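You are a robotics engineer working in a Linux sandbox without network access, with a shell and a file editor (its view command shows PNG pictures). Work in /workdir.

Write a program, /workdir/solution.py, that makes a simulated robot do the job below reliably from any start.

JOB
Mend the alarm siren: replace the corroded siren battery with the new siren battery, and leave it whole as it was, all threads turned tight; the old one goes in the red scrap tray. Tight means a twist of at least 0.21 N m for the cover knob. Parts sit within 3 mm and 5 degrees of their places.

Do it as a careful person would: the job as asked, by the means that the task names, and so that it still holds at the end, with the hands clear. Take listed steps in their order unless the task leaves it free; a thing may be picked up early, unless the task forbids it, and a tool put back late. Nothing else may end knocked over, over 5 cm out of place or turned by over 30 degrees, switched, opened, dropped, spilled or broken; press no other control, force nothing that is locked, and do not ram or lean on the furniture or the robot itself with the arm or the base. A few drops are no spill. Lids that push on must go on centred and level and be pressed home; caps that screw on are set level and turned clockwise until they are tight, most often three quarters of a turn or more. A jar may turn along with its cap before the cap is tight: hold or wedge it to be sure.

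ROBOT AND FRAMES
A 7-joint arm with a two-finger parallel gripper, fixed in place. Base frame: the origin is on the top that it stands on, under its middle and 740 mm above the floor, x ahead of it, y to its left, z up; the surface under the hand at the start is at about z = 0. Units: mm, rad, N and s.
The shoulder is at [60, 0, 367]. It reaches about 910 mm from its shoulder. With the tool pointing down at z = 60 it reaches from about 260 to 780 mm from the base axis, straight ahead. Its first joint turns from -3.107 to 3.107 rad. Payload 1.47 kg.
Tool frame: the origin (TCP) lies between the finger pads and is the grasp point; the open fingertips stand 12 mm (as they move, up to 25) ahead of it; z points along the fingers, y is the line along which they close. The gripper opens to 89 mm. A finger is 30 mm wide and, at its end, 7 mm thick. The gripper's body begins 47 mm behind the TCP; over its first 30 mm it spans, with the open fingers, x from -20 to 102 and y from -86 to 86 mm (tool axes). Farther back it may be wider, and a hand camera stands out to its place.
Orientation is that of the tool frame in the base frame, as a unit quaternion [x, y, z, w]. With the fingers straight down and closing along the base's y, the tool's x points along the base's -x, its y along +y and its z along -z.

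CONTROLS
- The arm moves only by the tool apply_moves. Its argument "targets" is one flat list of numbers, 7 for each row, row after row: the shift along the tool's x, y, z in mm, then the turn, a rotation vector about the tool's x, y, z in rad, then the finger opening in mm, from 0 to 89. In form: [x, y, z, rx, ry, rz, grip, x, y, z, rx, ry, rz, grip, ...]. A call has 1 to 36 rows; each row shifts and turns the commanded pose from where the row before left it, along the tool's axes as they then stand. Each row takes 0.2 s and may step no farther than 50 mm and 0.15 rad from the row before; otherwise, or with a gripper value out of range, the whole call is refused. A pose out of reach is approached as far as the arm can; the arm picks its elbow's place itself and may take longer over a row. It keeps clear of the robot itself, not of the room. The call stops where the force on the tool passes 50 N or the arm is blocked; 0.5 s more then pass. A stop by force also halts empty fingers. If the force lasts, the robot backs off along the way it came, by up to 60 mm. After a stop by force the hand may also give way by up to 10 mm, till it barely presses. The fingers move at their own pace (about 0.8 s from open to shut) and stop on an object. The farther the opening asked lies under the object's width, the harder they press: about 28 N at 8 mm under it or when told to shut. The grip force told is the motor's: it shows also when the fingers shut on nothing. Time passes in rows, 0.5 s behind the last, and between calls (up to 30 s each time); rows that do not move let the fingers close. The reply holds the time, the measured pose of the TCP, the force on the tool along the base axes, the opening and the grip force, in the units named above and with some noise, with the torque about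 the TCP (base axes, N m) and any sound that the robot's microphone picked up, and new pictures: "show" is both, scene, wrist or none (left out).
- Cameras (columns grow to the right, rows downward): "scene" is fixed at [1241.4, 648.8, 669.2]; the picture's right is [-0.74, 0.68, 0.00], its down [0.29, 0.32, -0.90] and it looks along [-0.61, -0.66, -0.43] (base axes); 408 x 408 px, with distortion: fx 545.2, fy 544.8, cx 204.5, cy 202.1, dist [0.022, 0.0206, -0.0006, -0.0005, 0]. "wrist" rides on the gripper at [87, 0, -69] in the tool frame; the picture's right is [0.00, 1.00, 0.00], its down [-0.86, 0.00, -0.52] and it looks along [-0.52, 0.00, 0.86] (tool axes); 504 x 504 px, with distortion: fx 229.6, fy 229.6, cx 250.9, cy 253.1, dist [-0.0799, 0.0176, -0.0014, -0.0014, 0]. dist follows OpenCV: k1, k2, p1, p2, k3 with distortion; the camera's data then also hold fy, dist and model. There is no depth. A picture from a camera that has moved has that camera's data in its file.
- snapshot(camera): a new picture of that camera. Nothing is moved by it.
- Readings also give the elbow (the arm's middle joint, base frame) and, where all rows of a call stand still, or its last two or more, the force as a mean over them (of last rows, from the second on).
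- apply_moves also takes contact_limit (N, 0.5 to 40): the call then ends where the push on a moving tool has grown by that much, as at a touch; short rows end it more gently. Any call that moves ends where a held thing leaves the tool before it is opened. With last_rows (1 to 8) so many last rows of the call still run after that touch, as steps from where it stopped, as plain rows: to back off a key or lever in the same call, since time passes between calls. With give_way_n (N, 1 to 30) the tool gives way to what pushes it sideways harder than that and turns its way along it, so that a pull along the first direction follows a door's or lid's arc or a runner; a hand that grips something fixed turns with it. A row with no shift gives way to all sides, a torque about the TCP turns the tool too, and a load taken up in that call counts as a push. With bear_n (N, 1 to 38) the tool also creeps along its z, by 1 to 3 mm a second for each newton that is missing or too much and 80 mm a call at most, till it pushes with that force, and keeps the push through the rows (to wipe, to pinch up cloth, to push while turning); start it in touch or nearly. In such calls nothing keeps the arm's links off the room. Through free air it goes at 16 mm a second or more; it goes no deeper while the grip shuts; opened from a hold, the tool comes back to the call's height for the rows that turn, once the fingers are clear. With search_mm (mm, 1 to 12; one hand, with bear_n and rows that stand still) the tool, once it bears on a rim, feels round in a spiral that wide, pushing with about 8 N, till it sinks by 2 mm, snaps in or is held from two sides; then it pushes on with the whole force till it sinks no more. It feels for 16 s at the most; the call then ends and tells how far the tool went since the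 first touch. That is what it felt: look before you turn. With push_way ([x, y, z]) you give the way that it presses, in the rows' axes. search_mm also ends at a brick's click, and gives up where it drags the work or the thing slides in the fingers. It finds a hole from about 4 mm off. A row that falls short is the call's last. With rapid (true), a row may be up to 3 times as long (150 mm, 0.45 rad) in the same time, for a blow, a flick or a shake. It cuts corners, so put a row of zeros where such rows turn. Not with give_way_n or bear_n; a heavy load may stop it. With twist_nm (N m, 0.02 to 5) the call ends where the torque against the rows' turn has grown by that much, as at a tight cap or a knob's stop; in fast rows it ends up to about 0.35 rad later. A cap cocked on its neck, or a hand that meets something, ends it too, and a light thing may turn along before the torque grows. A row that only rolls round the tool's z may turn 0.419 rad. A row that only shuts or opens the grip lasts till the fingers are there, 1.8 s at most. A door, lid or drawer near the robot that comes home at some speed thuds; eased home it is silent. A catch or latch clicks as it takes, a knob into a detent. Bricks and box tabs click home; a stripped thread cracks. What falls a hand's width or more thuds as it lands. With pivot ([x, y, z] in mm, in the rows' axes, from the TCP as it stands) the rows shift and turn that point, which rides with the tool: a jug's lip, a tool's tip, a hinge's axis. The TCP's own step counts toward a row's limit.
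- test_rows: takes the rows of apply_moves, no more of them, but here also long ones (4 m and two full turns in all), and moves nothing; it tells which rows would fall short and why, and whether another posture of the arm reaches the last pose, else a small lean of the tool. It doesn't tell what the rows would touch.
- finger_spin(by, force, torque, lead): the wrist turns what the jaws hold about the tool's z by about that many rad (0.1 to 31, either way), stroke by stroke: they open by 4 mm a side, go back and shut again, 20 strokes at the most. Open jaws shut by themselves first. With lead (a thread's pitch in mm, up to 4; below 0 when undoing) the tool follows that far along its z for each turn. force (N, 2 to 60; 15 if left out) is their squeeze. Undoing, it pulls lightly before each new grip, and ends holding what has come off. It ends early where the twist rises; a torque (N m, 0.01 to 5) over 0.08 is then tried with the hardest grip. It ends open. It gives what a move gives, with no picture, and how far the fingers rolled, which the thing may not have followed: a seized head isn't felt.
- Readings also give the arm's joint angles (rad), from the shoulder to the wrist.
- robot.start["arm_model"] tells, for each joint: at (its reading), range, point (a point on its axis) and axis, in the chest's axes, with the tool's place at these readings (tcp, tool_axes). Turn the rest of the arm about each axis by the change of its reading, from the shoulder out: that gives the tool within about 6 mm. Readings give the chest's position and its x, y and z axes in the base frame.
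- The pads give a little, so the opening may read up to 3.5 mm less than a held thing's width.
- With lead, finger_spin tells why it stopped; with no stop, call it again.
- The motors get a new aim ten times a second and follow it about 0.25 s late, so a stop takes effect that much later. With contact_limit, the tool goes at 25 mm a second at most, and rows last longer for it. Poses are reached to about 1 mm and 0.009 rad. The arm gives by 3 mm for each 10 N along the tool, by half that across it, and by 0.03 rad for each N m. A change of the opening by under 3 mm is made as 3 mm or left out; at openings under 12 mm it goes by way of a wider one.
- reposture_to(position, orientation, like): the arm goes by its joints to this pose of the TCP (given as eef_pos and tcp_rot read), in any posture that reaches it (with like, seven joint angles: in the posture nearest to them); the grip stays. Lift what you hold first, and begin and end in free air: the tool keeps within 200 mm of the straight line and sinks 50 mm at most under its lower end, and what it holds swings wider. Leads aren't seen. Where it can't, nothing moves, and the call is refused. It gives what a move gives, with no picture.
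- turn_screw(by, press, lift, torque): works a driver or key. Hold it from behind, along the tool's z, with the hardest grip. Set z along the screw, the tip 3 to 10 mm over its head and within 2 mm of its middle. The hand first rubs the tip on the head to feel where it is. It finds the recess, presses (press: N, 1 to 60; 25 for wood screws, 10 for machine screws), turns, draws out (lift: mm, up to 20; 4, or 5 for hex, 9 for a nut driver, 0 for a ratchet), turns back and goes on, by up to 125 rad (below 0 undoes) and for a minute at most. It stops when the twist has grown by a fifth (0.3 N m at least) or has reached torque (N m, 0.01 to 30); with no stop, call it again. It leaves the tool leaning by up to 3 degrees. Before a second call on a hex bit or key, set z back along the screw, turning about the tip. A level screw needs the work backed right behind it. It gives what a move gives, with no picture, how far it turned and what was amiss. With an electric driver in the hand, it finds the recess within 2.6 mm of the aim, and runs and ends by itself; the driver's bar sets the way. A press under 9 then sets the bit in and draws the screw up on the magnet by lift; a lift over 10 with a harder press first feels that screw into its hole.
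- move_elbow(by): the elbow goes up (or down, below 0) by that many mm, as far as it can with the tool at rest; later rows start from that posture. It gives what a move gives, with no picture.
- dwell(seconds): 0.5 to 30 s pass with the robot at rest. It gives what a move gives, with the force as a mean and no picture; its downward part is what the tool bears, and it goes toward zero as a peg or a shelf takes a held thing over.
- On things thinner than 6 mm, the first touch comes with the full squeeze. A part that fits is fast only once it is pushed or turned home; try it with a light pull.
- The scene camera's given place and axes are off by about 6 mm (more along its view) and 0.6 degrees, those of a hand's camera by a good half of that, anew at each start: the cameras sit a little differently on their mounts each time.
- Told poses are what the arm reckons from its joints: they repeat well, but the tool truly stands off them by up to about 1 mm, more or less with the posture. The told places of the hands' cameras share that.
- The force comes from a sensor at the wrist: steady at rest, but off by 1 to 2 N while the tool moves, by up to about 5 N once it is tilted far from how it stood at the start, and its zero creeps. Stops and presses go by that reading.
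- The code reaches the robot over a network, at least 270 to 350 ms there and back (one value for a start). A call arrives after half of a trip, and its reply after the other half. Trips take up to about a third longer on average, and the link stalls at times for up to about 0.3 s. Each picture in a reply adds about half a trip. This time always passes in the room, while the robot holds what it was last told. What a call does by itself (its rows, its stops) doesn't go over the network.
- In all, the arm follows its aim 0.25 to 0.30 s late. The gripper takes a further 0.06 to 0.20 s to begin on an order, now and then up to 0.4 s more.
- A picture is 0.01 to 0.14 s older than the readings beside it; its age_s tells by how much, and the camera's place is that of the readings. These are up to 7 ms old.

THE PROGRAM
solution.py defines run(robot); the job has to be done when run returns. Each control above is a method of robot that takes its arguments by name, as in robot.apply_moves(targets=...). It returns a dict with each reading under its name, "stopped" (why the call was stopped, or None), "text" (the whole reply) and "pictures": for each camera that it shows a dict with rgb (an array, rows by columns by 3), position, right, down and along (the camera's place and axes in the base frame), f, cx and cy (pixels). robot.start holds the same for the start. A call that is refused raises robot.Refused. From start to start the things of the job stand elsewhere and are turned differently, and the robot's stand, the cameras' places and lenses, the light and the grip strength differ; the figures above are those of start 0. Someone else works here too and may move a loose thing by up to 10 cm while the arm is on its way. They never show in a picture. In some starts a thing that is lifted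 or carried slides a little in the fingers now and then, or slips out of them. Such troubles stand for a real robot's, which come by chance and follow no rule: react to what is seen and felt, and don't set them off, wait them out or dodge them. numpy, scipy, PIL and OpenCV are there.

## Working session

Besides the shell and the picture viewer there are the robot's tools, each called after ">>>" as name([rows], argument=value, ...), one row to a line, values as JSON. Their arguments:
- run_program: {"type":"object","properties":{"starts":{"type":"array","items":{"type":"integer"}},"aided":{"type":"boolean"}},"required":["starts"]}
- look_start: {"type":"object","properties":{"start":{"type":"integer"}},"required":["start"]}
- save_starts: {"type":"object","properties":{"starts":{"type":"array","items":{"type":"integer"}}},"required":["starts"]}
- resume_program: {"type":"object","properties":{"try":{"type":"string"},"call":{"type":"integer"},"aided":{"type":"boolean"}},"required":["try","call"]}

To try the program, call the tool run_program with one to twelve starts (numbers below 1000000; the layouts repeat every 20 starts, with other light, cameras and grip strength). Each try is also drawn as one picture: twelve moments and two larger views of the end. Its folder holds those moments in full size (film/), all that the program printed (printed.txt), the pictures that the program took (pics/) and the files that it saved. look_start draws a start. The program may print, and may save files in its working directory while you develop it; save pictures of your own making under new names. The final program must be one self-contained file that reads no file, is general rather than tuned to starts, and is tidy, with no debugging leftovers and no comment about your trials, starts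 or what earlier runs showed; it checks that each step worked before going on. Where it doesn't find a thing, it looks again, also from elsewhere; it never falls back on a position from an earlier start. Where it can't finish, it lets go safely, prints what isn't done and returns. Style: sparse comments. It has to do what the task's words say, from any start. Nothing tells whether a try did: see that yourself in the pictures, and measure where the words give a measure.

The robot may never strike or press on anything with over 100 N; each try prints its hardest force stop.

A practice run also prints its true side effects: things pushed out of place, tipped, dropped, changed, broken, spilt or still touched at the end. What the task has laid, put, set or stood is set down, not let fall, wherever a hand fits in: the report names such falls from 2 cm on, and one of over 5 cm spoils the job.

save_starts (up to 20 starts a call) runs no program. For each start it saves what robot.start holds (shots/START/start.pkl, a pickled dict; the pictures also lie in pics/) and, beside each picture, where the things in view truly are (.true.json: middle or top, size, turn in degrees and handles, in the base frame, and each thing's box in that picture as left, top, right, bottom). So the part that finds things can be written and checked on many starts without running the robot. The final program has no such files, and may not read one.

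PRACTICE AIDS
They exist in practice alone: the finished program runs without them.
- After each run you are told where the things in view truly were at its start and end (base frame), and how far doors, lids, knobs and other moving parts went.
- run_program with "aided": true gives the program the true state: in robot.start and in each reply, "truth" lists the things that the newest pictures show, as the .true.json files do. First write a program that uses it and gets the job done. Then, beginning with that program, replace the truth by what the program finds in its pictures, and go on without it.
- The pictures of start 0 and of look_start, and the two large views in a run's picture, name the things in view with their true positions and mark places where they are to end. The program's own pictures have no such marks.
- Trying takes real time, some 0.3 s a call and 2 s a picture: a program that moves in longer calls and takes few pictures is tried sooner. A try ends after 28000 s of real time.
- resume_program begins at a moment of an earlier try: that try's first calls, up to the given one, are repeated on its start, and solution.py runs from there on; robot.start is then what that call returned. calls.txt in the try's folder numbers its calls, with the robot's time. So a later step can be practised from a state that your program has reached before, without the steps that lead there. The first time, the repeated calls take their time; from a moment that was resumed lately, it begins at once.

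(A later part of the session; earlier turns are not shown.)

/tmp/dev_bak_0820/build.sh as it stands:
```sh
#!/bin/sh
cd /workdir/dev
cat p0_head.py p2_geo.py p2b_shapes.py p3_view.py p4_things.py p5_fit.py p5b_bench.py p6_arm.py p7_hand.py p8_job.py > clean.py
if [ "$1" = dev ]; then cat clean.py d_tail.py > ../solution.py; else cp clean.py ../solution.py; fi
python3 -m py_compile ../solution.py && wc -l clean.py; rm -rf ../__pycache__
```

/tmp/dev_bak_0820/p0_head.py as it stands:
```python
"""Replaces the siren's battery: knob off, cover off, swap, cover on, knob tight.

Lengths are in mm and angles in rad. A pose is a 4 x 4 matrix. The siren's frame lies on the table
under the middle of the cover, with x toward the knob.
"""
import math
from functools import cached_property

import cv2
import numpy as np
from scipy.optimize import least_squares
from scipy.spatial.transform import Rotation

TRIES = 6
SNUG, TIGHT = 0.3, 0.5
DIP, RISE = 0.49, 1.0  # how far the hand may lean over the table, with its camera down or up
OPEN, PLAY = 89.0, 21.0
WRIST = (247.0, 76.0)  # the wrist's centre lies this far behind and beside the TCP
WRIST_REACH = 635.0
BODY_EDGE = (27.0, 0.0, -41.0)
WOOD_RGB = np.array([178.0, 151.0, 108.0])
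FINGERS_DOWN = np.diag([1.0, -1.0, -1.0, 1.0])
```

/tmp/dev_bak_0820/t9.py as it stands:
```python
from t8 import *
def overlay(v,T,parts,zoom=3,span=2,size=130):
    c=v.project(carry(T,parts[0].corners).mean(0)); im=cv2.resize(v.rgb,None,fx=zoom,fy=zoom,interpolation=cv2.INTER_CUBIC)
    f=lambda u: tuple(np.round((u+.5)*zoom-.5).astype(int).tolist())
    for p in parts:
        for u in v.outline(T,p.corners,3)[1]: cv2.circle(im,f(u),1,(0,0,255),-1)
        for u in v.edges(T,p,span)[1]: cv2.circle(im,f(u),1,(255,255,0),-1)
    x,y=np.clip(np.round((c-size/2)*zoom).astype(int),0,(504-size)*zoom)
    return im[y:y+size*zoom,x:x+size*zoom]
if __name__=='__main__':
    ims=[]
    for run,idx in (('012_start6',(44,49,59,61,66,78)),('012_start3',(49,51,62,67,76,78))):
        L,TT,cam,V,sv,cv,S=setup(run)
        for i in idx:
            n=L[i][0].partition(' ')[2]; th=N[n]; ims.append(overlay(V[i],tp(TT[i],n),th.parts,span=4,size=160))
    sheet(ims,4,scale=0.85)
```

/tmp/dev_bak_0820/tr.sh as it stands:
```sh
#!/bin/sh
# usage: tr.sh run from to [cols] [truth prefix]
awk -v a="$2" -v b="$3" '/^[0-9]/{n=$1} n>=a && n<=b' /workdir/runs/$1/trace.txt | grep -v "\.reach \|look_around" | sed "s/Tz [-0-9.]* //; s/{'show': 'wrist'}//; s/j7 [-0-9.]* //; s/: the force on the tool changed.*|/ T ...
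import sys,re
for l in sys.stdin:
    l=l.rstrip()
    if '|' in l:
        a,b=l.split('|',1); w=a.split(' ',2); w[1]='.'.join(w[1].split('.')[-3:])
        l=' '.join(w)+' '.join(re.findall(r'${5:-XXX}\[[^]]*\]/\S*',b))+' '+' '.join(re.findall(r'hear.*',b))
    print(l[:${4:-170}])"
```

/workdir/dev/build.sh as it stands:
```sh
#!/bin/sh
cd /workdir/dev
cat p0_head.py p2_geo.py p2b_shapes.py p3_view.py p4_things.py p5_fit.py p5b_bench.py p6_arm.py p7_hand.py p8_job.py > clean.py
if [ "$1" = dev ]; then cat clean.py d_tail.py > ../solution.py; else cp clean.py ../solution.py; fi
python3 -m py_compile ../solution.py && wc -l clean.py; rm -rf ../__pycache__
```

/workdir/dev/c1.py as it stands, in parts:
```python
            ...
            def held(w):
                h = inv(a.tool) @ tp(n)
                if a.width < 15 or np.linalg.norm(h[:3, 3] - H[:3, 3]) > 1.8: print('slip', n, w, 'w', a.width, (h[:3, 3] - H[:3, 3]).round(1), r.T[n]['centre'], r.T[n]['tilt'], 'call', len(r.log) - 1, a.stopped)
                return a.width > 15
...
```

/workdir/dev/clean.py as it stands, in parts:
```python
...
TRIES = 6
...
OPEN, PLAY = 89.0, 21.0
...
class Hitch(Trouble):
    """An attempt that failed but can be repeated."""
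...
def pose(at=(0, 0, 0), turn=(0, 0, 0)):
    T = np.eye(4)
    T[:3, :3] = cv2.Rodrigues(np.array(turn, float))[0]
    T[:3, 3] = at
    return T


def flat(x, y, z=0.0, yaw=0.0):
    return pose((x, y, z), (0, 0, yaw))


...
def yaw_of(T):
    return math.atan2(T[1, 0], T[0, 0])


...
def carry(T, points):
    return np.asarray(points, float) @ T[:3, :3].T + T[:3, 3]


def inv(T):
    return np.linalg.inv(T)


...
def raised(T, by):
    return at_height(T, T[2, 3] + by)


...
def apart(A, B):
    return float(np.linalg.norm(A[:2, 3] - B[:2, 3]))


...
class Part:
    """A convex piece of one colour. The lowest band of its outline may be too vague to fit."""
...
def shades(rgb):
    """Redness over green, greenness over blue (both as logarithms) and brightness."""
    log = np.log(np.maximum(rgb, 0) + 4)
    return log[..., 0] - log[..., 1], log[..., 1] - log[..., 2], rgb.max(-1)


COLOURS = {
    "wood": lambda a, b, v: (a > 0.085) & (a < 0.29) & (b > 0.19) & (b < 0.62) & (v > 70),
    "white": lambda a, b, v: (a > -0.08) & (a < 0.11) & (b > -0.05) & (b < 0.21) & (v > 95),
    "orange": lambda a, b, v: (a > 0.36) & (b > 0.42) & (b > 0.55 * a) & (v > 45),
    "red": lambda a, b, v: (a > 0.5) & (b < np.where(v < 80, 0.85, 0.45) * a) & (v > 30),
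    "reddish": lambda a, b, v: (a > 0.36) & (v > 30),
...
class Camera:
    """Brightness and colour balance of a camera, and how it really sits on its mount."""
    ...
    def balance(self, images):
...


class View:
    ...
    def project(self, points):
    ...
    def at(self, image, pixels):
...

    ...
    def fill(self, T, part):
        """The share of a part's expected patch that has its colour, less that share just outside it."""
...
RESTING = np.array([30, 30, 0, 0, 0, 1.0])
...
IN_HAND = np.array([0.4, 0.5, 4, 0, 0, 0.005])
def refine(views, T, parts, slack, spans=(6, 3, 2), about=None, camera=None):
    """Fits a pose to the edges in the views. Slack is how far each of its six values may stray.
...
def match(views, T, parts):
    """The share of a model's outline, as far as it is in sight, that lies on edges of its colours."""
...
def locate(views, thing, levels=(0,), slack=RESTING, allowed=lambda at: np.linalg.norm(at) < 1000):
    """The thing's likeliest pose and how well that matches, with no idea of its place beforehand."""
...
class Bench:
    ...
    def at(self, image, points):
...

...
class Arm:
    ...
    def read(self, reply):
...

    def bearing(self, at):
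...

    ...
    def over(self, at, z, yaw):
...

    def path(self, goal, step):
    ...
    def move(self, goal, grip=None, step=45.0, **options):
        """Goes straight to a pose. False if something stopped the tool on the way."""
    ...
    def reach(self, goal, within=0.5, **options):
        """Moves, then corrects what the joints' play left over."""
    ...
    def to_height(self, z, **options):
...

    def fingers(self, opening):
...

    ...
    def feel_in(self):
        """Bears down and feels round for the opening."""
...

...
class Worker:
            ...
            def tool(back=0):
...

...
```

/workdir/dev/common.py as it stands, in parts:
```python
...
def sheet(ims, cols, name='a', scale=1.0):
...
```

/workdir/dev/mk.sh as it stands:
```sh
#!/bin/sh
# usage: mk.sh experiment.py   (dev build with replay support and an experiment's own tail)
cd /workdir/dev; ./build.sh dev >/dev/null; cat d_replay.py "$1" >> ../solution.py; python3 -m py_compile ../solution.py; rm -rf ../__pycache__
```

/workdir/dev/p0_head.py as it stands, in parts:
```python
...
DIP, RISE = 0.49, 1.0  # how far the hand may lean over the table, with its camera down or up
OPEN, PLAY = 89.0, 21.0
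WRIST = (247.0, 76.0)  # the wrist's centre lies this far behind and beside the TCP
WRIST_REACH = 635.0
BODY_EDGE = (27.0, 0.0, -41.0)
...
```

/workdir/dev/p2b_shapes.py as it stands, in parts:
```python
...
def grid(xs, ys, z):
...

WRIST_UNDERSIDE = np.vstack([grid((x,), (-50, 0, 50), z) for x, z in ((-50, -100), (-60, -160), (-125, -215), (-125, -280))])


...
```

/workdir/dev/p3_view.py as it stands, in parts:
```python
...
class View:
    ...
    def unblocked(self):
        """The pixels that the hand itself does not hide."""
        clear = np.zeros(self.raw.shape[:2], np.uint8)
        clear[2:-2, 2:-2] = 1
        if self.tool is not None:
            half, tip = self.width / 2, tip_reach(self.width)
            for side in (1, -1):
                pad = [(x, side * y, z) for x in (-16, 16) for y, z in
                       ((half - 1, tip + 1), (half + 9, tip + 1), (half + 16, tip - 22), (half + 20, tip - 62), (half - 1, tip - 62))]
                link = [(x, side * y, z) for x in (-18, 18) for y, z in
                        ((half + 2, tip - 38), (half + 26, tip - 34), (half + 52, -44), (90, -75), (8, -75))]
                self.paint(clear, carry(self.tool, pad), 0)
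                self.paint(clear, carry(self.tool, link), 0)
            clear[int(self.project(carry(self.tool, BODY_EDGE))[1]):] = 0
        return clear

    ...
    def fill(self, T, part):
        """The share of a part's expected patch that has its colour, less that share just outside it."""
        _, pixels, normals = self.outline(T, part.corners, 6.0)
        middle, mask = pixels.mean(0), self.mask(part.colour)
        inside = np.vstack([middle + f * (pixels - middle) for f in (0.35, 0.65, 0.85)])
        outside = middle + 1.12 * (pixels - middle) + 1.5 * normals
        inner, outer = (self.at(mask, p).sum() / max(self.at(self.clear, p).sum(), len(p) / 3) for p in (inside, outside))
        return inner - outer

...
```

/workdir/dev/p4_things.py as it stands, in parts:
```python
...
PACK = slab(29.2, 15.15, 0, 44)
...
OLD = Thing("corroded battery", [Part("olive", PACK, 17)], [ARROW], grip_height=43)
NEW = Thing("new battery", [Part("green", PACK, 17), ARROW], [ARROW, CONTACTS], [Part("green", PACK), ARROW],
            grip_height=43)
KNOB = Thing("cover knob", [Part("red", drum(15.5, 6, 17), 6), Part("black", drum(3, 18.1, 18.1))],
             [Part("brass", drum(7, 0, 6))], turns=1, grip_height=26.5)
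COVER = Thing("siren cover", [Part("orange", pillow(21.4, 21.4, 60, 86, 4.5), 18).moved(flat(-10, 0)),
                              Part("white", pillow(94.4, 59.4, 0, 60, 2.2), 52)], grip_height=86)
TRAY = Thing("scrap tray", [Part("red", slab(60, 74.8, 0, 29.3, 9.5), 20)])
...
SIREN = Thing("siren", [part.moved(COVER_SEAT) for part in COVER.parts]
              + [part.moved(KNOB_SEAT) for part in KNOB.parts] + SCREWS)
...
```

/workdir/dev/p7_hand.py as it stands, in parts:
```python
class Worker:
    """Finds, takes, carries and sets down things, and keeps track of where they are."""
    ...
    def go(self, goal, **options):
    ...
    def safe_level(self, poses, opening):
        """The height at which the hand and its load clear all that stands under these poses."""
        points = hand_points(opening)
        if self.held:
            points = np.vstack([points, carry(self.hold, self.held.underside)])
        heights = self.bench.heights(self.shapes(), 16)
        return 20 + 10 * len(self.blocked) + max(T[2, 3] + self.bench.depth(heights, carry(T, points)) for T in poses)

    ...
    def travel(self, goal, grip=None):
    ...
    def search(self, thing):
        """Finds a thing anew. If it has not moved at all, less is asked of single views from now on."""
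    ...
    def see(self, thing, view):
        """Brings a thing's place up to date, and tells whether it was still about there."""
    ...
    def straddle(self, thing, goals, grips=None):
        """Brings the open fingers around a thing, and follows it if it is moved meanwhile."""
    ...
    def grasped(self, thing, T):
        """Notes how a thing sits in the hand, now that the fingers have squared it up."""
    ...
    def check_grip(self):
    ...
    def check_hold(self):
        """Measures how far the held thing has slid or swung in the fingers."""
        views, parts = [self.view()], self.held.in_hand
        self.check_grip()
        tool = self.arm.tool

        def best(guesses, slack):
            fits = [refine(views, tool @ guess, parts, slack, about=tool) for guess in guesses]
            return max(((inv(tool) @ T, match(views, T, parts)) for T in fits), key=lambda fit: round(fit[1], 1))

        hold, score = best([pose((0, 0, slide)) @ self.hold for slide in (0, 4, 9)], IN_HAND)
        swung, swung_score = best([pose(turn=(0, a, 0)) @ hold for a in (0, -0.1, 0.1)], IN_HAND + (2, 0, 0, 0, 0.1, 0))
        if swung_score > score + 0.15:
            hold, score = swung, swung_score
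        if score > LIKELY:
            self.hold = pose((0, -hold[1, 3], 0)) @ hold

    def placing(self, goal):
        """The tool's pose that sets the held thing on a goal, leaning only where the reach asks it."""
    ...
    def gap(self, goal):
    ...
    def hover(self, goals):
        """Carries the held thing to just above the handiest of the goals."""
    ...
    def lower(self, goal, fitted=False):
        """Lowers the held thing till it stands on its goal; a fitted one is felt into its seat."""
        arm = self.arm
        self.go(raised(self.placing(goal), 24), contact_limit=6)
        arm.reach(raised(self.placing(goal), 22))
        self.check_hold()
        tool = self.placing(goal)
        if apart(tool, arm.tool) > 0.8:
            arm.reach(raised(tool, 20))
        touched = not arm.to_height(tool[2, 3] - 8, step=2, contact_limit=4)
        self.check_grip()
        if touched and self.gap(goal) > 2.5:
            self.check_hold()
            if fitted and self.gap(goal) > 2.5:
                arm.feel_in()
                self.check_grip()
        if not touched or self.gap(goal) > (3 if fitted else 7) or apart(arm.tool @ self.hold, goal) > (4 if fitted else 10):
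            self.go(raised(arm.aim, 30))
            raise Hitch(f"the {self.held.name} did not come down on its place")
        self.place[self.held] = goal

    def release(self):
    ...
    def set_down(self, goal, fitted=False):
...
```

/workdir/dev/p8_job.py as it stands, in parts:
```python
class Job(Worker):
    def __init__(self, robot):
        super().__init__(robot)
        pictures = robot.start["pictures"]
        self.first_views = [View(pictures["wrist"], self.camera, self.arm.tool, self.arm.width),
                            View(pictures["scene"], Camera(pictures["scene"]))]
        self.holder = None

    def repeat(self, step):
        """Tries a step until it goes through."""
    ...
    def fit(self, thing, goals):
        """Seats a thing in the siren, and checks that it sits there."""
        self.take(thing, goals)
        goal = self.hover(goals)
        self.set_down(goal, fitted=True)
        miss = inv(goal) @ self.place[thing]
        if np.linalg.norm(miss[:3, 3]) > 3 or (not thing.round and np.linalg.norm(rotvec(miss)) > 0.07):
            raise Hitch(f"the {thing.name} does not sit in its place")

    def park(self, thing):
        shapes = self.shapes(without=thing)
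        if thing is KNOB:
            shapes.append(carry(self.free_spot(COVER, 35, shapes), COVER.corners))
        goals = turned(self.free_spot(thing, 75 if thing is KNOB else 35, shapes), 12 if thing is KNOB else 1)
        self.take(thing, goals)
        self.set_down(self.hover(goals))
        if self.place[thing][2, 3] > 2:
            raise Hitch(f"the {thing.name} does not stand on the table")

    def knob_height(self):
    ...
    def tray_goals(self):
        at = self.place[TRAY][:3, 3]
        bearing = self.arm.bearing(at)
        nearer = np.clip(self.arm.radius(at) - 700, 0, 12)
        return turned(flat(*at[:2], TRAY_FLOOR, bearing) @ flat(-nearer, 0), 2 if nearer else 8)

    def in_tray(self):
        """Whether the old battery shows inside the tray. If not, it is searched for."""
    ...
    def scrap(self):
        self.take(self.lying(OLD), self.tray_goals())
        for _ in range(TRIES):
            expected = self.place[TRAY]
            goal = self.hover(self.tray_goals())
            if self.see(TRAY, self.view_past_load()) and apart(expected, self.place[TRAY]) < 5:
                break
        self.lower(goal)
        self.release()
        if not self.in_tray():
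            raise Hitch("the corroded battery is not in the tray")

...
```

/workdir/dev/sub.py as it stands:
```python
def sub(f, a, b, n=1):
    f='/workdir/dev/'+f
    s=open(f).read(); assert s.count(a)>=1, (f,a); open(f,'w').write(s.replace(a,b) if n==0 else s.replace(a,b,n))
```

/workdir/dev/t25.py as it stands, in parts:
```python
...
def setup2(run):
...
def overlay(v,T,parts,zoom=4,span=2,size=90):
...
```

View /workdir/pics/a.png

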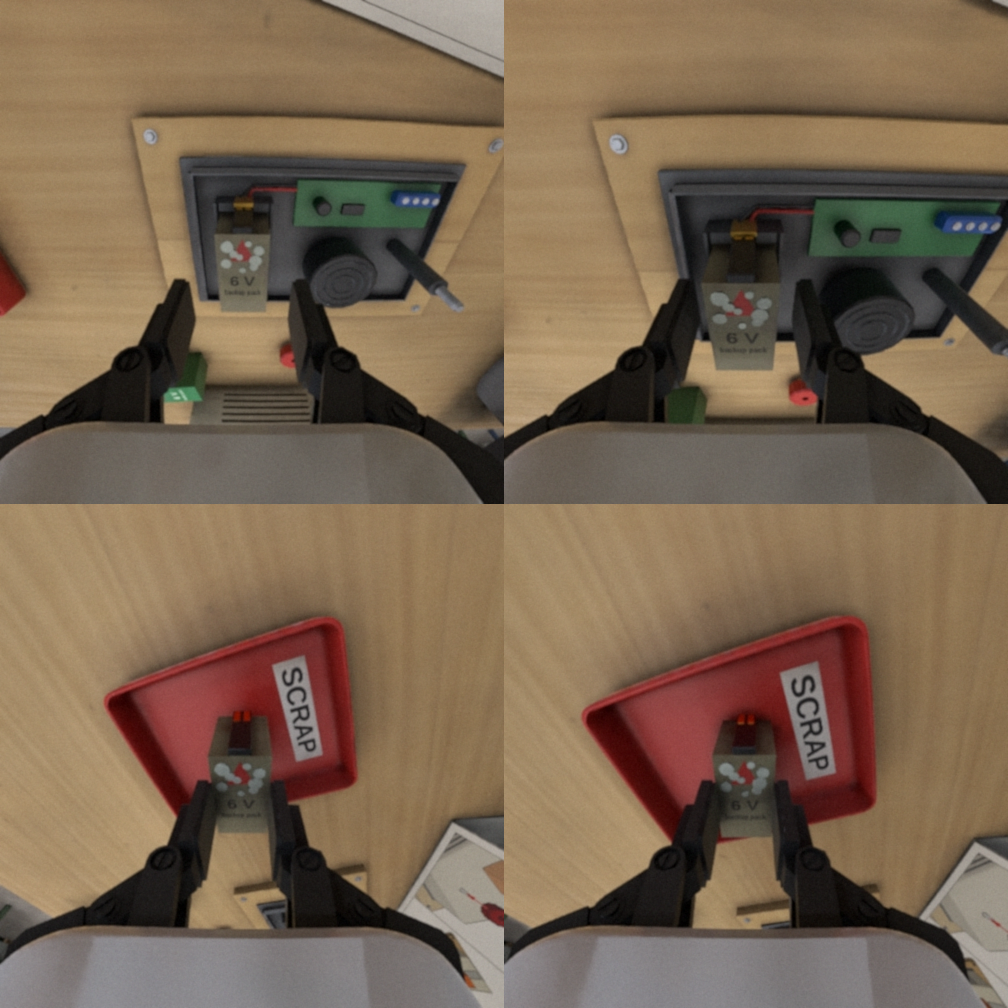

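```bash
cd /workdir/dev; cat > t35.py <<'E'
from t25 import *
ims=[]
for run,idx in (('038_start1012',(88,94)),('037_start1006',None),('037_start1008',None),('038_start1013',None),('037_start1000',None)):
    L,TT,cam,V,S=setup2(run)
    idx=idx or [i for i in V if L[i][0].startswith('scrap') and L[i][0].endswith('check_hold')][:2]
    for i in idx:
        v=V[i]; out=[]
        for s in (0,4,9,15,21,25):
            g=pose((0,0,s))@inv(OLD.grips[0]); T=refine([v],v.tool@g,OLD.in_hand,IN_HAND,about=v.tool)
            out.append('%.1f/%.2f/%.2f'%((inv(v.tool)@T)[2,3]-43,match([v],T,OLD.in_hand),v.fill(T,OLD.parts[0])))
        s=23 if '1012' in run else 0
        T=v.tool@pose((0,0,s))@inv(OLD.grips[0])
        print(run[-4:],i,*out,[np.round(shades(v.at(v.rgb,v.project(carry(T,p)))),2).tolist() for p in ((-22,8,44),(29,11,30),(29,11,12))])
        a,b=overlay(v,T,OLD.in_hand,zoom=2,size=150); ims+=[a,b]
sheet(ims,4,scale=0.9)
E
python3 t35.py
```

```text
1012 88 -9.7/0.08/0.37 4.0/0.15/0.46 12.5/0.16/0.38 20.8/0.20/0.48 23.2/0.23/0.45 27.2/0.40/0.44 [[0.029999999329447746, 0.23000000417232513, 106.91999816894531], [0.15000000596046448, 0.2199999988079071, 70.29000091552734], [0.3199999928474426, 0.27000001072883606, 64.38999938964844]]
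1012 94 -10.8/0.06/0.40 24.0/0.42/0.49 24.0/0.44/0.49 24.0/0.44/0.48 24.0/0.44/0.47 24.1/0.40/0.46 [[0.029999999329447746, 0.20999999344348907, 100.12999725341797], [0.28999999165534973, 0.1899999976158142, 61.5099983215332], [0.5299999713897705, 0.23999999463558197, 54.16999816894531]]
1006 79 1.8/0.27/0.46 1.9/0.27/0.46 9.0/0.00/0.11 15.0/0.00/0.06 24.5/0.07/0.04 27.9/0.07/0.07 [[0.009999999776482582, 0.25999999046325684, 96.04000091552734], [0.09000000357627869, 0.30000001192092896, 101.61000061035156], [0.15000000596046448, 0.33000001311302185, 91.76000213623047]]
1006 83 1.8/0.30/0.41 1.9/0.30/0.41 9.0/0.02/0.06 16.2/0.10/0.06 23.9/0.06/0.06 28.0/0.06/0.01 [[0.019999999552965164, 0.23999999463558197, 90.29000091552734], [0.10000000149011612, 0.28999999165534973, 91.83000183105469], [0.1899999976158142, 0.3100000023841858, 86.23999786376953]]
1008 87 -0.6/0.27/0.48 -1.8/0.08/0.50 12.6/0.03/0.18 12.7/0.03/0.11 23.4/0.07/0.13 23.3/0.07/0.15 [[0.03999999910593033, 0.1899999976158142, 86.80999755859375], [0.05999999865889549, 0.25, 95.19000244140625], [0.12999999523162842, 0.25999999046325684, 86.69999694824219]]
1008 94 3.2/0.24/0.43 3.2/0.24/0.42 8.8/0.00/0.29 17.4/0.02/0.04 21.0/0.00/0.02 28.5/0.06/0.06 [[0.07000000029802322, 0.25, 92.7300033569336], [0.09000000357627869, 0.25, 93.23999786376953], [0.17000000178813934, 0.27000001072883606, 84.04000091552734]]
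1013 99 -0.7/0.15/-0.10 7.2/0.30/-0.03 7.3/0.23/-0.06 13.9/0.24/-0.05 21.6/0.07/-0.01 23.7/0.04/0.02 [[0.029999999329447746, 0.12999999523162842, 135.7100067138672], [0.17000000178813934, 0.3199999928474426, 73.25], [0.23000000417232513, 0.2800000011920929, 68.86000061035156]]
1013 103 -0.2/0.55/0.26 7.3/0.18/-0.01 7.2/0.20/-0.04 13.8/0.24/-0.06 22.2/0.14/0.04 22.3/0.14/0.04 [[0.019999999552965164, 0.14000000059604645, 130.27000427246094], [0.10000000149011612, 0.25999999046325684, 66.16999816894531], [0.18000000715255737, 0.2199999988079071, 62.220001220703125]]
1000 82 -0.9/0.60/0.34 1.8/0.08/0.28 9.0/0.00/-0.05 18.5/0.07/-0.02 21.7/0.09/0.04 21.7/0.09/0.04 [[0.029999999329447746, 0.1899999976158142, 91.06999969482422], [0.11999999731779099, 0.28999999165534973, 77.5999984741211], [0.2199999988079071, 0.3400000035762787, 72.98999786376953]]
1000 86 -0.9/0.50/0.36 21.2/0.07/-0.02 18.6/0.07/-0.03 18.1/0.07/-0.02 21.6/0.09/0.02 25.7/0.04/0.02 [[0.029999999329447746, 0.20000000298023224, 96.19000244140625], [0.18000000715255737, 0.25999999046325684, 82.1500015258789], [0.2800000011920929, 0.25999999046325684, 67.43000030517578]]
```

View /workdir/pics/a.png

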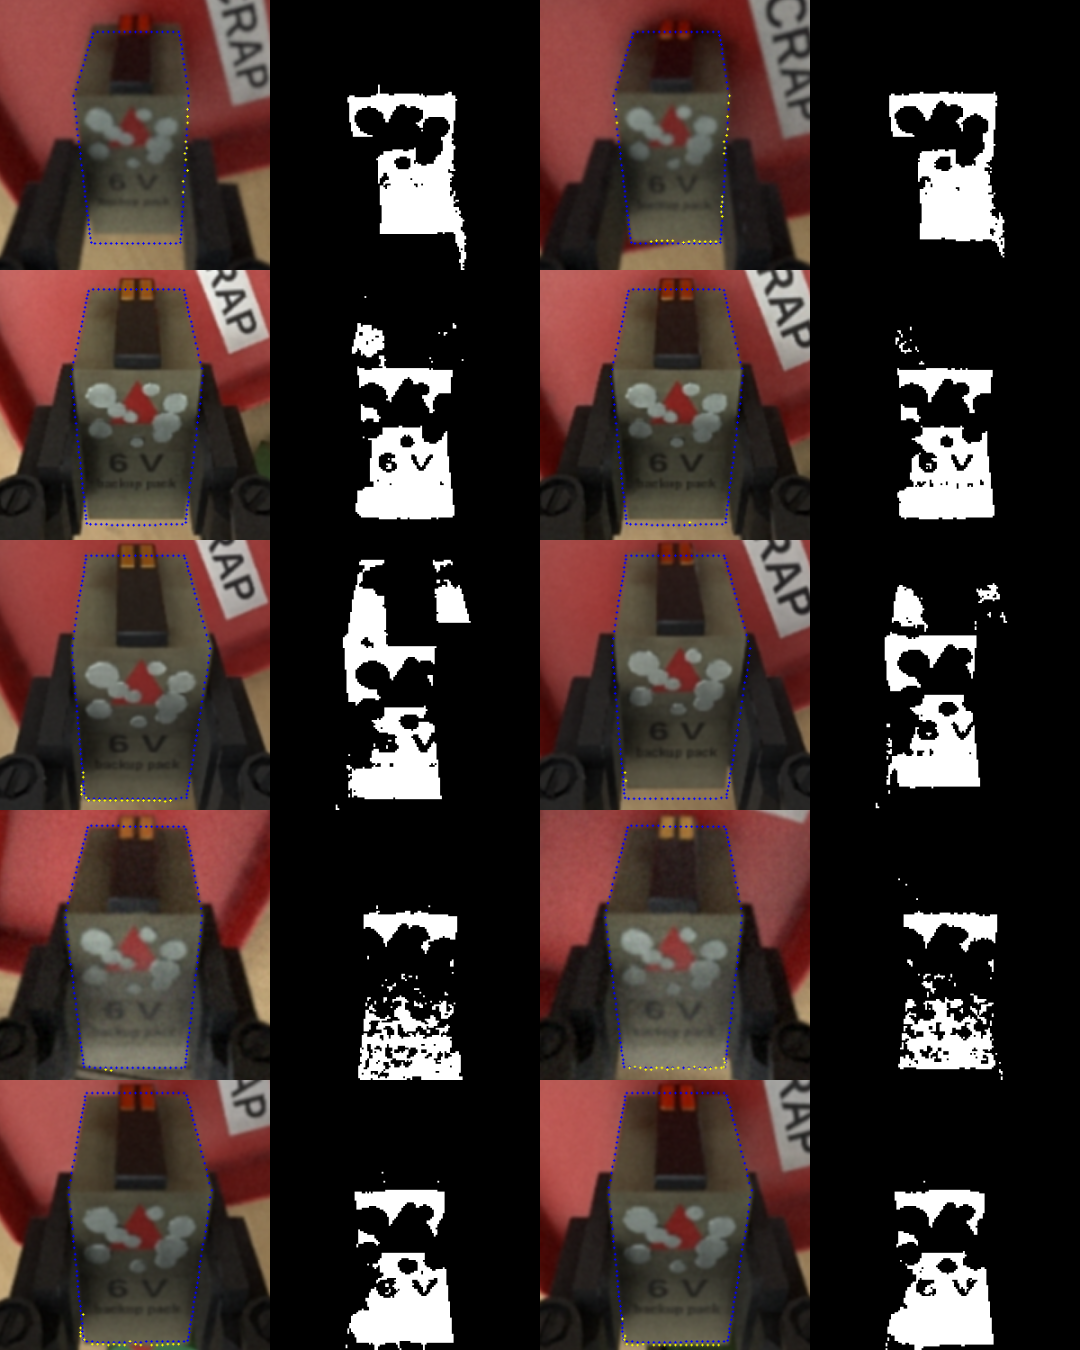

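```bash
cd /workdir/dev; cat > t36.py <<'E'
from t25 import *
import glob, multiprocessing as mp
COLOURS['drab']=lambda a,b,v:(a>-0.08)&(a<0.42)&(b>0.06)&(b<0.5)&(v>42)&(v<125)
parts=[Part('drab',PACK)]
def one(d):
    run=os.path.basename(d); L=log(run); cam=Camera(L[0][2]['pictures']['wrist'],tool(L[0][2]))
    V={i:View(r['pictures']['wrist'],cam,tool(r),r['gripper_width']) for i,(tg,k,r) in enumerate(L) if 'wrist' in r.get('pictures',{}) and (i<20 or tg.startswith('scrap') and tg.endswith('check_hold'))}
    sv=[V[i] for i in V if i<20][:8]; cam.balance([v.raw for v in sv[:4]]); S=locate(sv[:4],SIREN)[0]; refine(sv,S,SIREN.parts,RESTING,(8,5,3,2,2),camera=cam)
    out=[]
    for i in [i for i in V if i>=20 and abs(V[i].width-30)<3][:3]:
        v=V[i]; f=[]
        for s in (0,6,12,18,23):
            T=refine([v],v.tool@pose((0,0,s))@inv(OLD.grips[0]),parts,IN_HAND,about=v.tool); f.append(((inv(v.tool)@T)[2,3]-43,match([v],T,parts)))
        b=max(f,key=lambda x:round(x[1],1)); o=max([m for z,m in f if abs(z-b[0])>5],default=0)
        out.append('%5.1f m%.2f (%.2f)'%(*b,o))
    return run+'  '+' | '.join(out)
for s in mp.Pool(4).map(one,sorted(glob.glob('/workdir/runs/03[78]_*')+glob.glob('/workdir/runs/029_*'))): print(s)
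E
python3 t36.py
```

```text
029_start200    0.3 m0.66 (0.26) |  -0.2 m0.69 (0.24)
029_start201   -1.0 m0.81 (0.33) |  -1.0 m0.59 (0.34)
029_start202    1.8 m0.47 (0.30) |   5.2 m0.38 (0.21)
029_start203  
029_start205    0.0 m0.88 (0.33) |   0.1 m0.76 (0.33)
029_start206    0.1 m0.83 (0.35) |   0.1 m0.88 (0.41)
029_start207   -0.3 m0.69 (0.26) |  -1.2 m0.37 (0.36)
029_start215   -0.6 m0.76 (0.36) |  -1.5 m0.64 (0.40)
029_start216    5.5 m0.81 (0.27) |   5.4 m0.76 (0.32)
029_start217   -0.8 m0.59 (0.55) |  -1.0 m0.59 (0.45)
029_start218    7.5 m0.56 (0.53) |   7.2 m0.58 (0.54)
029_start219   -0.5 m0.87 (0.38) |  -0.7 m0.84 (0.33)
037_start1000   -0.6 m0.78 (0.34) |  -0.7 m0.74 (0.27)
037_start1001   -0.2 m0.80 (0.36) |  -0.4 m0.56 (0.37)
037_start1002    6.4 m0.55 (0.54) |  -0.4 m0.57 (0.33)
037_start1003    2.8 m0.69 (0.34) |  -0.2 m0.58 (0.36)
037_start1004   -0.1 m0.88 (0.37) |  -0.1 m0.81 (0.37)
037_start1005   -0.0 m0.83 (0.36) |  -0.0 m0.86 (0.33) |  -0.3 m0.76 (0.33)
037_start1006    2.5 m0.89 (0.35) |   2.5 m0.89 (0.40)
037_start1007   -0.5 m0.72 (0.33) |  -0.6 m0.64 (0.33)
037_start1008   -1.3 m0.84 (0.27) |   3.7 m0.81 (0.29) |   3.6 m0.77 (0.29)
037_start1009    0.1 m0.70 (0.27) |   0.0 m0.69 (0.27)
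037_start1010    0.2 m0.87 (0.36) |   0.1 m0.69 (0.33)
037_start1011   -0.4 m0.81 (0.36) |  -0.5 m0.78 (0.35)
038_start1012   25.5 m0.74 (0.43) |   4.9 m0.47 (0.49) |  23.5 m0.51 (0.44)
038_start1013   -0.2 m0.49 (0.54) |  -0.3 m0.55 (0.50)
038_start1014   -0.1 m0.88 (0.40) |  -0.2 m0.88 (0.41)
038_start1015   -0.4 m0.88 (0.36) |  -0.5 m0.80 (0.35)
038_start1016    0.5 m0.70 (0.38) |   0.3 m0.75 (0.34)
038_start1017   -0.7 m0.88 (0.37) |  -0.8 m0.85 (0.37)
038_start1018   -0.8 m0.58 (0.50) |   0.2 m0.86 (0.42)
038_start1019   10.0 m0.90 (0.51) |   9.9 m0.90 (0.48)
038_start1022    0.2 m0.48 (0.36) |   3.5 m0.38 (0.23)
038_start1023   -0.1 m0.61 (0.38) |  -0.1 m0.70 (0.30)
038_start1029   -0.2 m0.70 (0.38) |  -0.5 m0.61 (0.38)
038_start1043   -0.2 m0.81 (0.35) |  -0.2 m0.53 (0.25)
```

```bash
cd /workdir/dev; cat > /tmp/ed.py <<'E'
import sys; sys.path.insert(0,'/workdir/dev')
from sub import sub
sub('p7_hand.py','''        hold, score = best([pose((0, 0, slide)) @ self.hold for slide in (0, 4, 9)], IN_HAND)
''','''        top = carry(self.hold, self.held.corners)[:, 2].min()
        hold, score = best([pose((0, 0, depth - top)) @ self.hold for depth in (top, top + 4, 0, 9, 14, 19, 23)], IN_HAND)
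''')
sub('p7_hand.py','''        """Lowers the held thing till it stands on its goal; a fitted one is felt into its seat."""
        arm = self.arm
        self.go(raised(self.placing(goal), 24), contact_limit=6)
        arm.reach(raised(self.placing(goal), 22))
        self.check_hold()
        tool = self.placing(goal)
        if apart(tool, arm.tool) > 0.8:
            arm.reach(raised(tool, 20))
        touched = not arm.to_height(tool[2, 3] - 8, step=2, contact_limit=4)
        self.check_grip()
        if touched and self.gap(goal) > 2.5:
            self.check_hold()
            if fitted and self.gap(goal) > 2.5:
                arm.feel_in()
                self.check_grip()
        if not touched or self.gap(goal) > (3 if fitted else 7) or apart(arm.tool @ self.hold, goal) > (4 if fitted else 10):
''','''        """Lowers the held thing till it stands on its goal, even if it has slid in the fingers unseen.

        A fitted one is felt into its seat, and has to end there exactly.
        """
        arm = self.arm
        above, below, high, wide = (22, 8, 3, 4) if fitted else (SLIDE + 4, 20, SLIDE, 10)
        self.go(raised(self.placing(goal), above + 2), contact_limit=6)
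        arm.reach(raised(self.placing(goal), above))
        self.check_hold()
        tool = self.placing(goal)
        if apart(tool, arm.tool) > 0.8:
            arm.reach(raised(tool, above - 2))
        touched = not arm.to_height(tool[2, 3] - below, step=2, contact_limit=4)
        self.check_grip()
        if fitted and touched and self.gap(goal) > 2.5:
            self.check_hold()
            if self.gap(goal) > 2.5:
                arm.feel_in()
                self.check_grip()
        if not touched or self.gap(goal) > high or apart(arm.tool @ self.hold, goal) > wide:
''')
sub('p7_hand.py','''            points = np.vstack([points, carry(self.hold, self.held.underside)])
''','''            points = np.vstack([points, carry(self.hold, self.held.underside) + (0, 0, 8)])
''')
sub('p0_head.py','OPEN, PLAY = 89.0, 21.0\n','OPEN, PLAY = 89.0, 21.0\nSLIDE = 27.0  # a thing that has slid farther than this has left the fingers\n')
E
python3 /tmp/ed.py; ./build.sh; cat > e15.py <<'E'

import random as _rnd
_R = _rnd.Random(5)
def _take(self, thing, goals, grips=None):
    if self.held is thing: return
    self.straddle(thing, goals, grips)
    a = self.arm; was = a.tool.copy()
    s = _R.uniform(*{KNOB: (4, 11), COVER: (8, 18), OLD: (14, 22), NEW: (10, 21)}.get(thing, (0, 0.1)))
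    a.move(a.aim @ pose((0, 0, -s)))
    print('SLID', thing.name, round(s, 1), 'call', len(a.robot.log))
    a.fingers(0)
    if abs(a.width - self.span) > 4.5:
        print('   width', a.width); self.release(); self.search(thing); raise Hitch('missed')
    self.grasped(thing, a.tool @ inv(was) @ self.place[thing])
Worker.take = _take
_whole = _run
def _run(robot):
    _R.seed(int(abs(robot.start['eef_pos'][0]) * 10)); _whole(robot)
E
./mk.sh e15.py
```

```text
1320 clean.py
```

>>> run_program(starts=[1012,506,503,515,510], aided=true)

```text
start 1012: the program ran to its end; ended at 728 s after 201 calls; force stops 0; side effects: none; picture: runs/039_start1012/film.png
truly, at the start (base frame, mm): new siren battery middle [536.0, -34.0, 22.0], turned -80.0 degrees; siren cover middle [400.0, -210.0, 59.0], turned 180.0 degrees; cover knob middle [338.0, -210.0, 85.0], turned 180.0 degrees; scrap top [740.0, -210.0, 4.0], turned 180.0 degrees; red scrap tray middle [740.0, -210.0, 15.0], turned 180.0 degrees
truly, at the end (base frame, mm): siren cover middle [400.0, -210.0, 59.0], turned 180.0 degrees; cover knob middle [338.0, -210.0, 85.0], turned -97.0 degrees; corroded siren battery middle [732.0, -209.0, 26.0], turned -107.0 degrees; scrap top [740.0, -210.0, 4.0], turned 180.0 degrees; red scrap tray middle [740.0, -210.0, 15.0], turned 180.0 degrees
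SLID siren cover 12.1 call 61
SLID corroded battery 19.8 call 83
SLID new battery 19.2 call 106
SLID siren cover 12.3 call 126
SLID cover knob 4.7 call 149
knob height -0.38861374310100416
The siren is mended, and the corroded battery is in the scrap tray.

start 506: the program ran to its end; ended at 765 s after 236 calls; force stops 0; side effects: none; picture: runs/039_start506/film.png
truly, at the start (base frame, mm): new siren battery middle [665.0, -357.0, 22.0], turned 137.0 degrees; siren cover middle [450.0, -310.0, 59.0], turned 180.0 degrees; cover knob middle [388.0, -310.0, 85.0], turned 180.0 degrees; scrap top [790.0, -310.0, 4.0], turned 180.0 degrees; leaflet middle [377.0, -561.0, 133.0], turned 179.0 degrees
truly, at the end (base frame, mm): siren cover middle [450.0, -310.0, 59.0], turned 180.0 degrees; cover knob middle [388.0, -310.0, 85.0], turned 6.0 degrees; corroded siren battery middle [773.0, -303.0, 26.0], turned -113.0 degrees; scrap top [790.0, -310.0, 4.0], turned 180.0 degrees; red scrap tray middle [790.0, -310.0, 15.0], turned 180.0 degrees
SLID siren cover 11.7 call 63
SLID corroded battery 20.4 call 88
SLID new battery 17.7 call 118
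SLID siren cover 10.0 call 142
   FOUND siren cover posture 0 (453.8 -80.0 0.0 y-165.6 t0.0) ([454.0, -80.0, 43.0], -166.0, 0)
Trying again: the siren cover slipped out of the fingers.
SLID siren cover 17.7 call 164
SLID cover knob 5.4 call 184
knob height -0.3084344164004733
The siren is mended, and the corroded battery is in the scrap tray.

start 503: the program ran to its end; ended at 733 s after 212 calls; force stops 0; side effects: none; picture: runs/039_start503/film.png
truly, at the start (base frame, mm): new siren battery middle [186.0, 508.0, 22.0], turned 137.0 degrees; siren cover middle [310.0, 350.0, 59.0], turned -90.0 degrees; cover knob middle [310.0, 288.0, 85.0], turned -90.0 degrees; scrap top [257.0, 648.0, 4.0], turned 60.0 degrees; leaflet middle [557.0, 263.0, 133.0], turned -95.0 degrees; red scrap tray middle [257.0, 648.0, 15.0], turned 60.0 degrees
truly, at the end (base frame, mm): siren cover middle [311.0, 350.0, 59.0], turned -90.0 degrees; cover knob middle [310.0, 288.0, 85.0], turned -92.0 degrees; corroded siren battery middle [260.0, 648.0, 26.0], turned -62.0 degrees; scrap top [257.0, 648.0, 4.0], turned 60.0 degrees; red scrap tray middle [257.0, 648.0, 15.0], turned 60.0 degrees
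SLID siren cover 9.0 call 62
SLID corroded battery 19.9 call 85
SLID new battery 18.2 call 110
feel_in [310.6 404.4  77.2]
SLID siren cover 14.3 call 134
SLID cover knob 4.1 call 160
knob height -0.2078922029434267
The siren is mended, and the corroded battery is in the scrap tray.

start 515: the program ran to its end; ended at 709 s after 200 calls; force stops 0; side effects: none; picture: runs/039_start515/film.png
truly, at the start (base frame, mm): new siren battery middle [541.0, -76.0, 22.0], turned 137.0 degrees; siren cover middle [300.0, -210.0, 59.0], turned 180.0 degrees; cover knob middle [238.0, -210.0, 85.0], turned 180.0 degrees; scrap top [640.0, -210.0, 4.0], turned 180.0 degrees; red scrap tray middle [640.0, -210.0, 15.0], turned 180.0 degrees
truly, at the end (base frame, mm): siren cover middle [299.0, -210.0, 59.0], turned -180.0 degrees; cover knob middle [238.0, -210.0, 85.0], turned 103.0 degrees; corroded siren battery middle [641.0, -213.0, 26.0], turned -155.0 degrees; scrap top [640.0, -210.0, 4.0], turned 180.0 degrees; red scrap tray middle [640.0, -210.0, 15.0], turned 180.0 degrees; leaflet middle [399.0, -433.0, 133.0], turned -174.0 degrees
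SLID siren cover 17.2 call 60
SLID corroded battery 16.4 call 82
SLID new battery 20.6 call 106
SLID siren cover 13.1 call 126
SLID cover knob 6.7 call 149
knob height -0.6442265089248167
The siren is mended, and the corroded battery is in the scrap tray.

start 510: the program ran to its end; ended at 763 s after 226 calls; force stops 0; side effects: none; picture: runs/039_start510/film.png
truly, at the start (base frame, mm): new siren battery middle [490.0, 320.0, 22.0], turned -177.0 degrees; siren cover middle [537.0, 99.0, 59.0], turned -135.0 degrees; cover knob middle [494.0, 55.0, 85.0], turned -135.0 degrees; scrap top [684.0, 321.0, 4.0], turned 51.0 degrees; red scrap tray middle [684.0, 321.0, 15.0], turned 51.0 degrees
truly, at the end (base frame, mm): siren cover middle [538.0, 99.0, 59.0], turned -135.0 degrees; cover knob middle [494.0, 55.0, 85.0], turned 35.0 degrees; corroded siren battery middle [688.0, 321.0, 26.0], turned -63.0 degrees; scrap top [684.0, 321.0, 4.0], turned 51.0 degrees; red scrap tray middle [684.0, 321.0, 15.0], turned 51.0 degrees; leaflet middle [732.0, -47.0, 133.0], turned -130.0 degrees
SLID siren cover 17.0 call 62
SLID corroded battery 19.4 call 89
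SLID new battery 11.2 call 112
Trying again: the new battery did not come down on its place.
SLID siren cover 9.6 call 148
SLID cover knob 10.8 call 168
knob height 0.19336778706507118
The siren is mended, and the corroded battery is in the scrap tray.
```

```bash
cd /workdir/dev; ./build.sh; ./tr.sh 039_start510 112 132 190 new | head -40
```

```text
1320 clean.py
112 fit._take.fingers t388 [490.1, 321.4, 54.1] yaw92.4 [-0.0, 0.003] F [0.1, 0.2, -0.3] w 30.1  
113 travel.cross.go t392 [490.8, 321.4, 116.6] yaw92.4 [-0.0, 0.003] F [0.4, 0.0, -1.7] w 30.1 {cl12}  
114 travel.cross.go t395 [576.2, 138.7, 116.5] yaw135.2 [-0.003, -0.003] F [0.3, -0.1, -1.7] w 30.1  
115 hover.travel.go t396 [576.0, 138.6, 109.1] yaw135.2 [-0.003, -0.003] F [0.2, 0.3, -1.7] w 30.1 {cl6}  
116 fit.hover.check_hold t397 [576.0, 138.5, 109.4] yaw135.2 [-0.003, -0.003] F [0.3, 0.4, -1.8] w 30.1 new[577, 137, 77]/-135/0 
 hold new battery [-0.5 0. 53.9] yaw180.0 [ 0.003 -0. ] m0.93 (576.1 138.0 55.5 y-44.7 t0.3)
117 set_down.lower.go t399 [576.3, 139.4, 93.8] yaw135.2 [-0.001, 0.007] F [0.2, -0.1, -1.7] w 30.1 {cl6}  
122 set_down.lower.check_hold t404 [574.5, 138.3, 91.5] yaw135.2 [-0.002, 0.005] F [0.2, 0.0, -1.7] w 30.1 new[576, 137, 59]/-135/0 
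 hold new battery [-0.5 0. 54. ] yaw179.9 [ 0.003 -0. ] m0.90 (574.7 138.2 37.5 y-44.7 t0.2)
125 fit.set_down.lower t410 [575.8, 138.2, 75.0] yaw135.1 [0.003, 0.003] F [1.0, -0.9, -1.8] w 30.1 {cl4} stopped in row 11 TOUCH  
126 set_down.lower.check_hold t411 [575.8, 138.2, 74.7] yaw135.0 [-0.002, 0.001] F [2.3, -1.9, -1.1] w 30.1 new[577, 137, 43]/-135/0 
 hold new battery [-5.4 0. 57.5] yaw178.5 [ 0.003 -0. ] m0.66 (579.5 134.4 17.2 y-43.6 t0.1)
127 set_down.lower.go t413 [574.7, 139.2, 105.1] yaw135.0 [-0.007, 0.005] F [0.2, -0.2, -1.5] w 30.1  
128 travel.cross.go t415 [575.3, 138.9, 130.0] yaw135.0 [-0.006, 0.002] F [0.2, 0.0, -1.7] w 30.1 {cl12}  
129 travel.cross.go t416 [571.7, 142.7, 129.7] yaw133.4 [0.003, 0.001] F [0.1, -0.3, -1.6] w 30.1  
130 hover.travel.go t417 [571.8, 142.6, 123.8] yaw133.5 [0.003, 0.001] F [0.1, -0.5, -1.7] w 30.1 {cl6}  
131 fit.hover.check_hold t418 [571.9, 142.7, 123.5] yaw133.5 [0.002, -0.001] F [0.1, -0.5, -1.8] w 30.1 new[573, 141, 92]/-136/0 
 hold new battery [-0.6 0. 54.1] yaw179.8 [ 0.003 -0. ] m0.89 (572.4 142.2 69.4 y-46.3 t0.3)
132 set_down.lower.go t421 [574.8, 139.3, 94.3] yaw135.0 [0.001, 0.002] F [0.2, -0.2, -1.7] w 30.1 {cl6}  
```

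```bash
cd /workdir/dev; python3 - <<'E'
import ast,re
src=open('clean.py').read(); t=ast.parse(src)
names=set()
for n in ast.walk(t):
    if isinstance(n,(ast.FunctionDef,ast.ClassDef)): names.add(n.name)
    if isinstance(n,ast.Name) and isinstance(n.ctx,ast.Store): names.add(n.id)
    if isinstance(n,ast.Attribute) and isinstance(n.ctx,ast.Store): names.add(n.attr)
    if isinstance(n,ast.arg): names.add(n.arg)
print('used once:',[n for n in names if len(re.findall(r'\b'+n+r'\b',src))<2])
for c in ('wood','white','orange','red','reddish','green','olive','brass','black','steel'): print(c,src.count('"%s"'%c),end='; ')
print('\nlong lines:',[(i+1,len(l)) for i,l in enumerate(src.split('\n')) if len(l)>120])
print([l.strip() for l in src.split('\n') if '#' in l or 'print(' in l or 'open(' in l])
E
python3 -m pyflakes clean.py 2>&1 | head
```

```text
used once: []
wood 2; white 2; orange 2; red 3; reddish 2; green 3; olive 3; brass 3; black 2; steel 2; 
long lines: [(143, 125), (250, 134), (297, 122), (988, 122)]
['DIP, RISE = 0.49, 1.0  # how far the hand may lean over the table, with its camera down or up', 'SLIDE = 27.0  # a thing that has slid farther than this has left the fingers', "WRIST = (247.0, 76.0)  # the wrist's centre lies this far behind and beside the TCP", '# Whatever is neither table nor a known thing is taken to rise steeply from the edge that faces the siren.', '# A wrist that is bent back would roll over if it turned before it was straight.', 'print(f"Trying again: {hitch}.")', 'print("The siren is mended, and the corroded battery is in the scrap tray.")', 'print(f"Stopped: {trouble}. Not done: {\', \'.join(name for name, _ in steps)}.")']
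python3.13: No module named pyflakes
```

```bash
cd /workdir/dev; cat > /tmp/ed.py <<'E'
import sys; sys.path.insert(0,'/workdir/dev')
from sub import sub
sub('p7_hand.py','''            self.check_hold()
            if self.gap(goal) > 2.5:
                arm.feel_in()
                self.check_grip()
''','''            arm.feel_in()
            self.check_grip()
            if self.gap(goal) > high:
                self.check_hold()
''')
sub('p7_hand.py','''        hold, score = best([pose((0, 0, depth - top)) @ self.hold for depth in (top, top + 4, 0, 9, 14, 19, 23)], IN_HAND)
''','''        depths = (top, top + 4, 0, 9, 14, 19, 23)
        hold, score = best([pose((0, 0, depth - top)) @ self.hold for depth in depths], IN_HAND)
''')
sub('p8_job.py','''        self.holder = None
''','''        self.holder = None
        self.failed_spots = []
''')
sub('p8_job.py','''        shapes = self.shapes(without=thing)
        if thing is KNOB:''','''        """Sets a thing down on the table. A spot where that does not work is not tried again."""
        shapes = self.shapes(without=thing) + self.failed_spots
        if thing is KNOB:''')
sub('p8_job.py','''        self.set_down(self.hover(goals))
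        if self.place[thing][2, 3] > 2:
            raise Hitch(f"the {thing.name} does not stand on the table")
''','''        goal = self.hover(goals)
        self.failed_spots.append(carry(goal, thing.corners))
        self.set_down(goal)
        if self.place[thing][2, 3] > 2:
            raise Hitch(f"the {thing.name} does not stand on the table")
        self.failed_spots.pop()
''')
sub('p8_job.py','''        at = self.place[TRAY][:3, 3]
        self.travel(self.arm.over(at, 150, self.arm.bearing(at)), OPEN)
        view = self.view()
        if not self.see(TRAY, view):
            return self.in_tray()
''','''        for _ in range(TRIES):
            at = self.place[TRAY][:3, 3]
            self.travel(self.arm.over(at, 150, self.arm.bearing(at)), OPEN)
            view = self.view()
            if self.see(TRAY, view):
                break
''')
sub('p2b_shapes.py','''WRIST_UNDERSIDE = np.vstack([grid((x,), (-50, 0, 50), z) for x, z in ((-50, -100), (-60, -160), (-125, -215), (-125, -280))])''','''WRIST_UNDERSIDE = np.vstack([grid((x,), (-50, 0, 50), z)
                             for x, z in ((-50, -100), (-60, -160), (-125, -215), (-125, -280))])''')
sub('p3_view.py','''                pad = [(x, side * y, z) for x in (-16, 16) for y, z in
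                       ((half - 1, tip + 1), (half + 9, tip + 1), (half + 16, tip - 22), (half + 20, tip - 62), (half - 1, tip - 62))]
                link = [(x, side * y, z) for x in (-18, 18) for y, z in
                        ((half + 2, tip - 38), (half + 26, tip - 34), (half + 52, -44), (90, -75), (8, -75))]
''','''                pad = [(x, side * (half + y), tip + z) for x in (-16, 16)
                       for y, z in ((-1, 1), (9, 1), (16, -22), (20, -62), (-1, -62))]
                link = [(x, side * y, z) for x in (-18, 18)
                        for y, z in ((half + 2, tip - 38), (half + 26, tip - 34), (half + 52, -44), (90, -75), (8, -75))]
''')
sub('p3_view.py','''        inner, outer = (self.at(mask, p).sum() / max(self.at(self.clear, p).sum(), len(p) / 3) for p in (inside, outside))
''','''        inner, outer = (self.at(mask, points).sum() / max(self.at(self.clear, points).sum(), len(points) / 3)
                        for points in (inside, outside))
''')
E
python3 /tmp/ed.py; ./build.sh; awk 'length>120{print FILENAME": "FNR": "length}' p*.py
for r in 1012 506 503 515 510; do grep -a "set_down " /workdir/runs/039_start$r/trace.txt | grep -a "^[0-9]* fit" | head -1 | grep -ao "new\[[^ ]* [^ ]* [^ ]*"; done
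cat > e16.py <<'E'

_fs = Worker.free_spot; _n = {}
def _free(self, thing, room, shapes):
    import inspect
    f = inspect.currentframe().f_back
    if f.f_code.co_name == 'park' and f.f_locals['thing'] is thing and not _n.get(thing):
        _n[thing] = 1
        if thing is COVER:
            self.kept = self.place.pop(NEW); print('FORCED spot on the battery')
            return flat(*self.kept[:3, 3], yaw_of(self.siren)) @ flat(0, -30)
    if thing is COVER and _n.get(thing) and NEW not in self.place: self.place[NEW] = self.kept
    T = _fs(self, thing, room, shapes); print('spot', thing.name, T[:3, 3]); return T
Worker.free_spot = _free
E
./mk.sh e16.py
```

```text
1329 clean.py
p3_view.py: 97: 121
new[454, -213, 38]/180/0
new[504, -312, 38]/-180/0
new[312, 405, 38]/-90/0
new[355, -213, 38]/180/0
new[577, 137, 38]/-135/0
```

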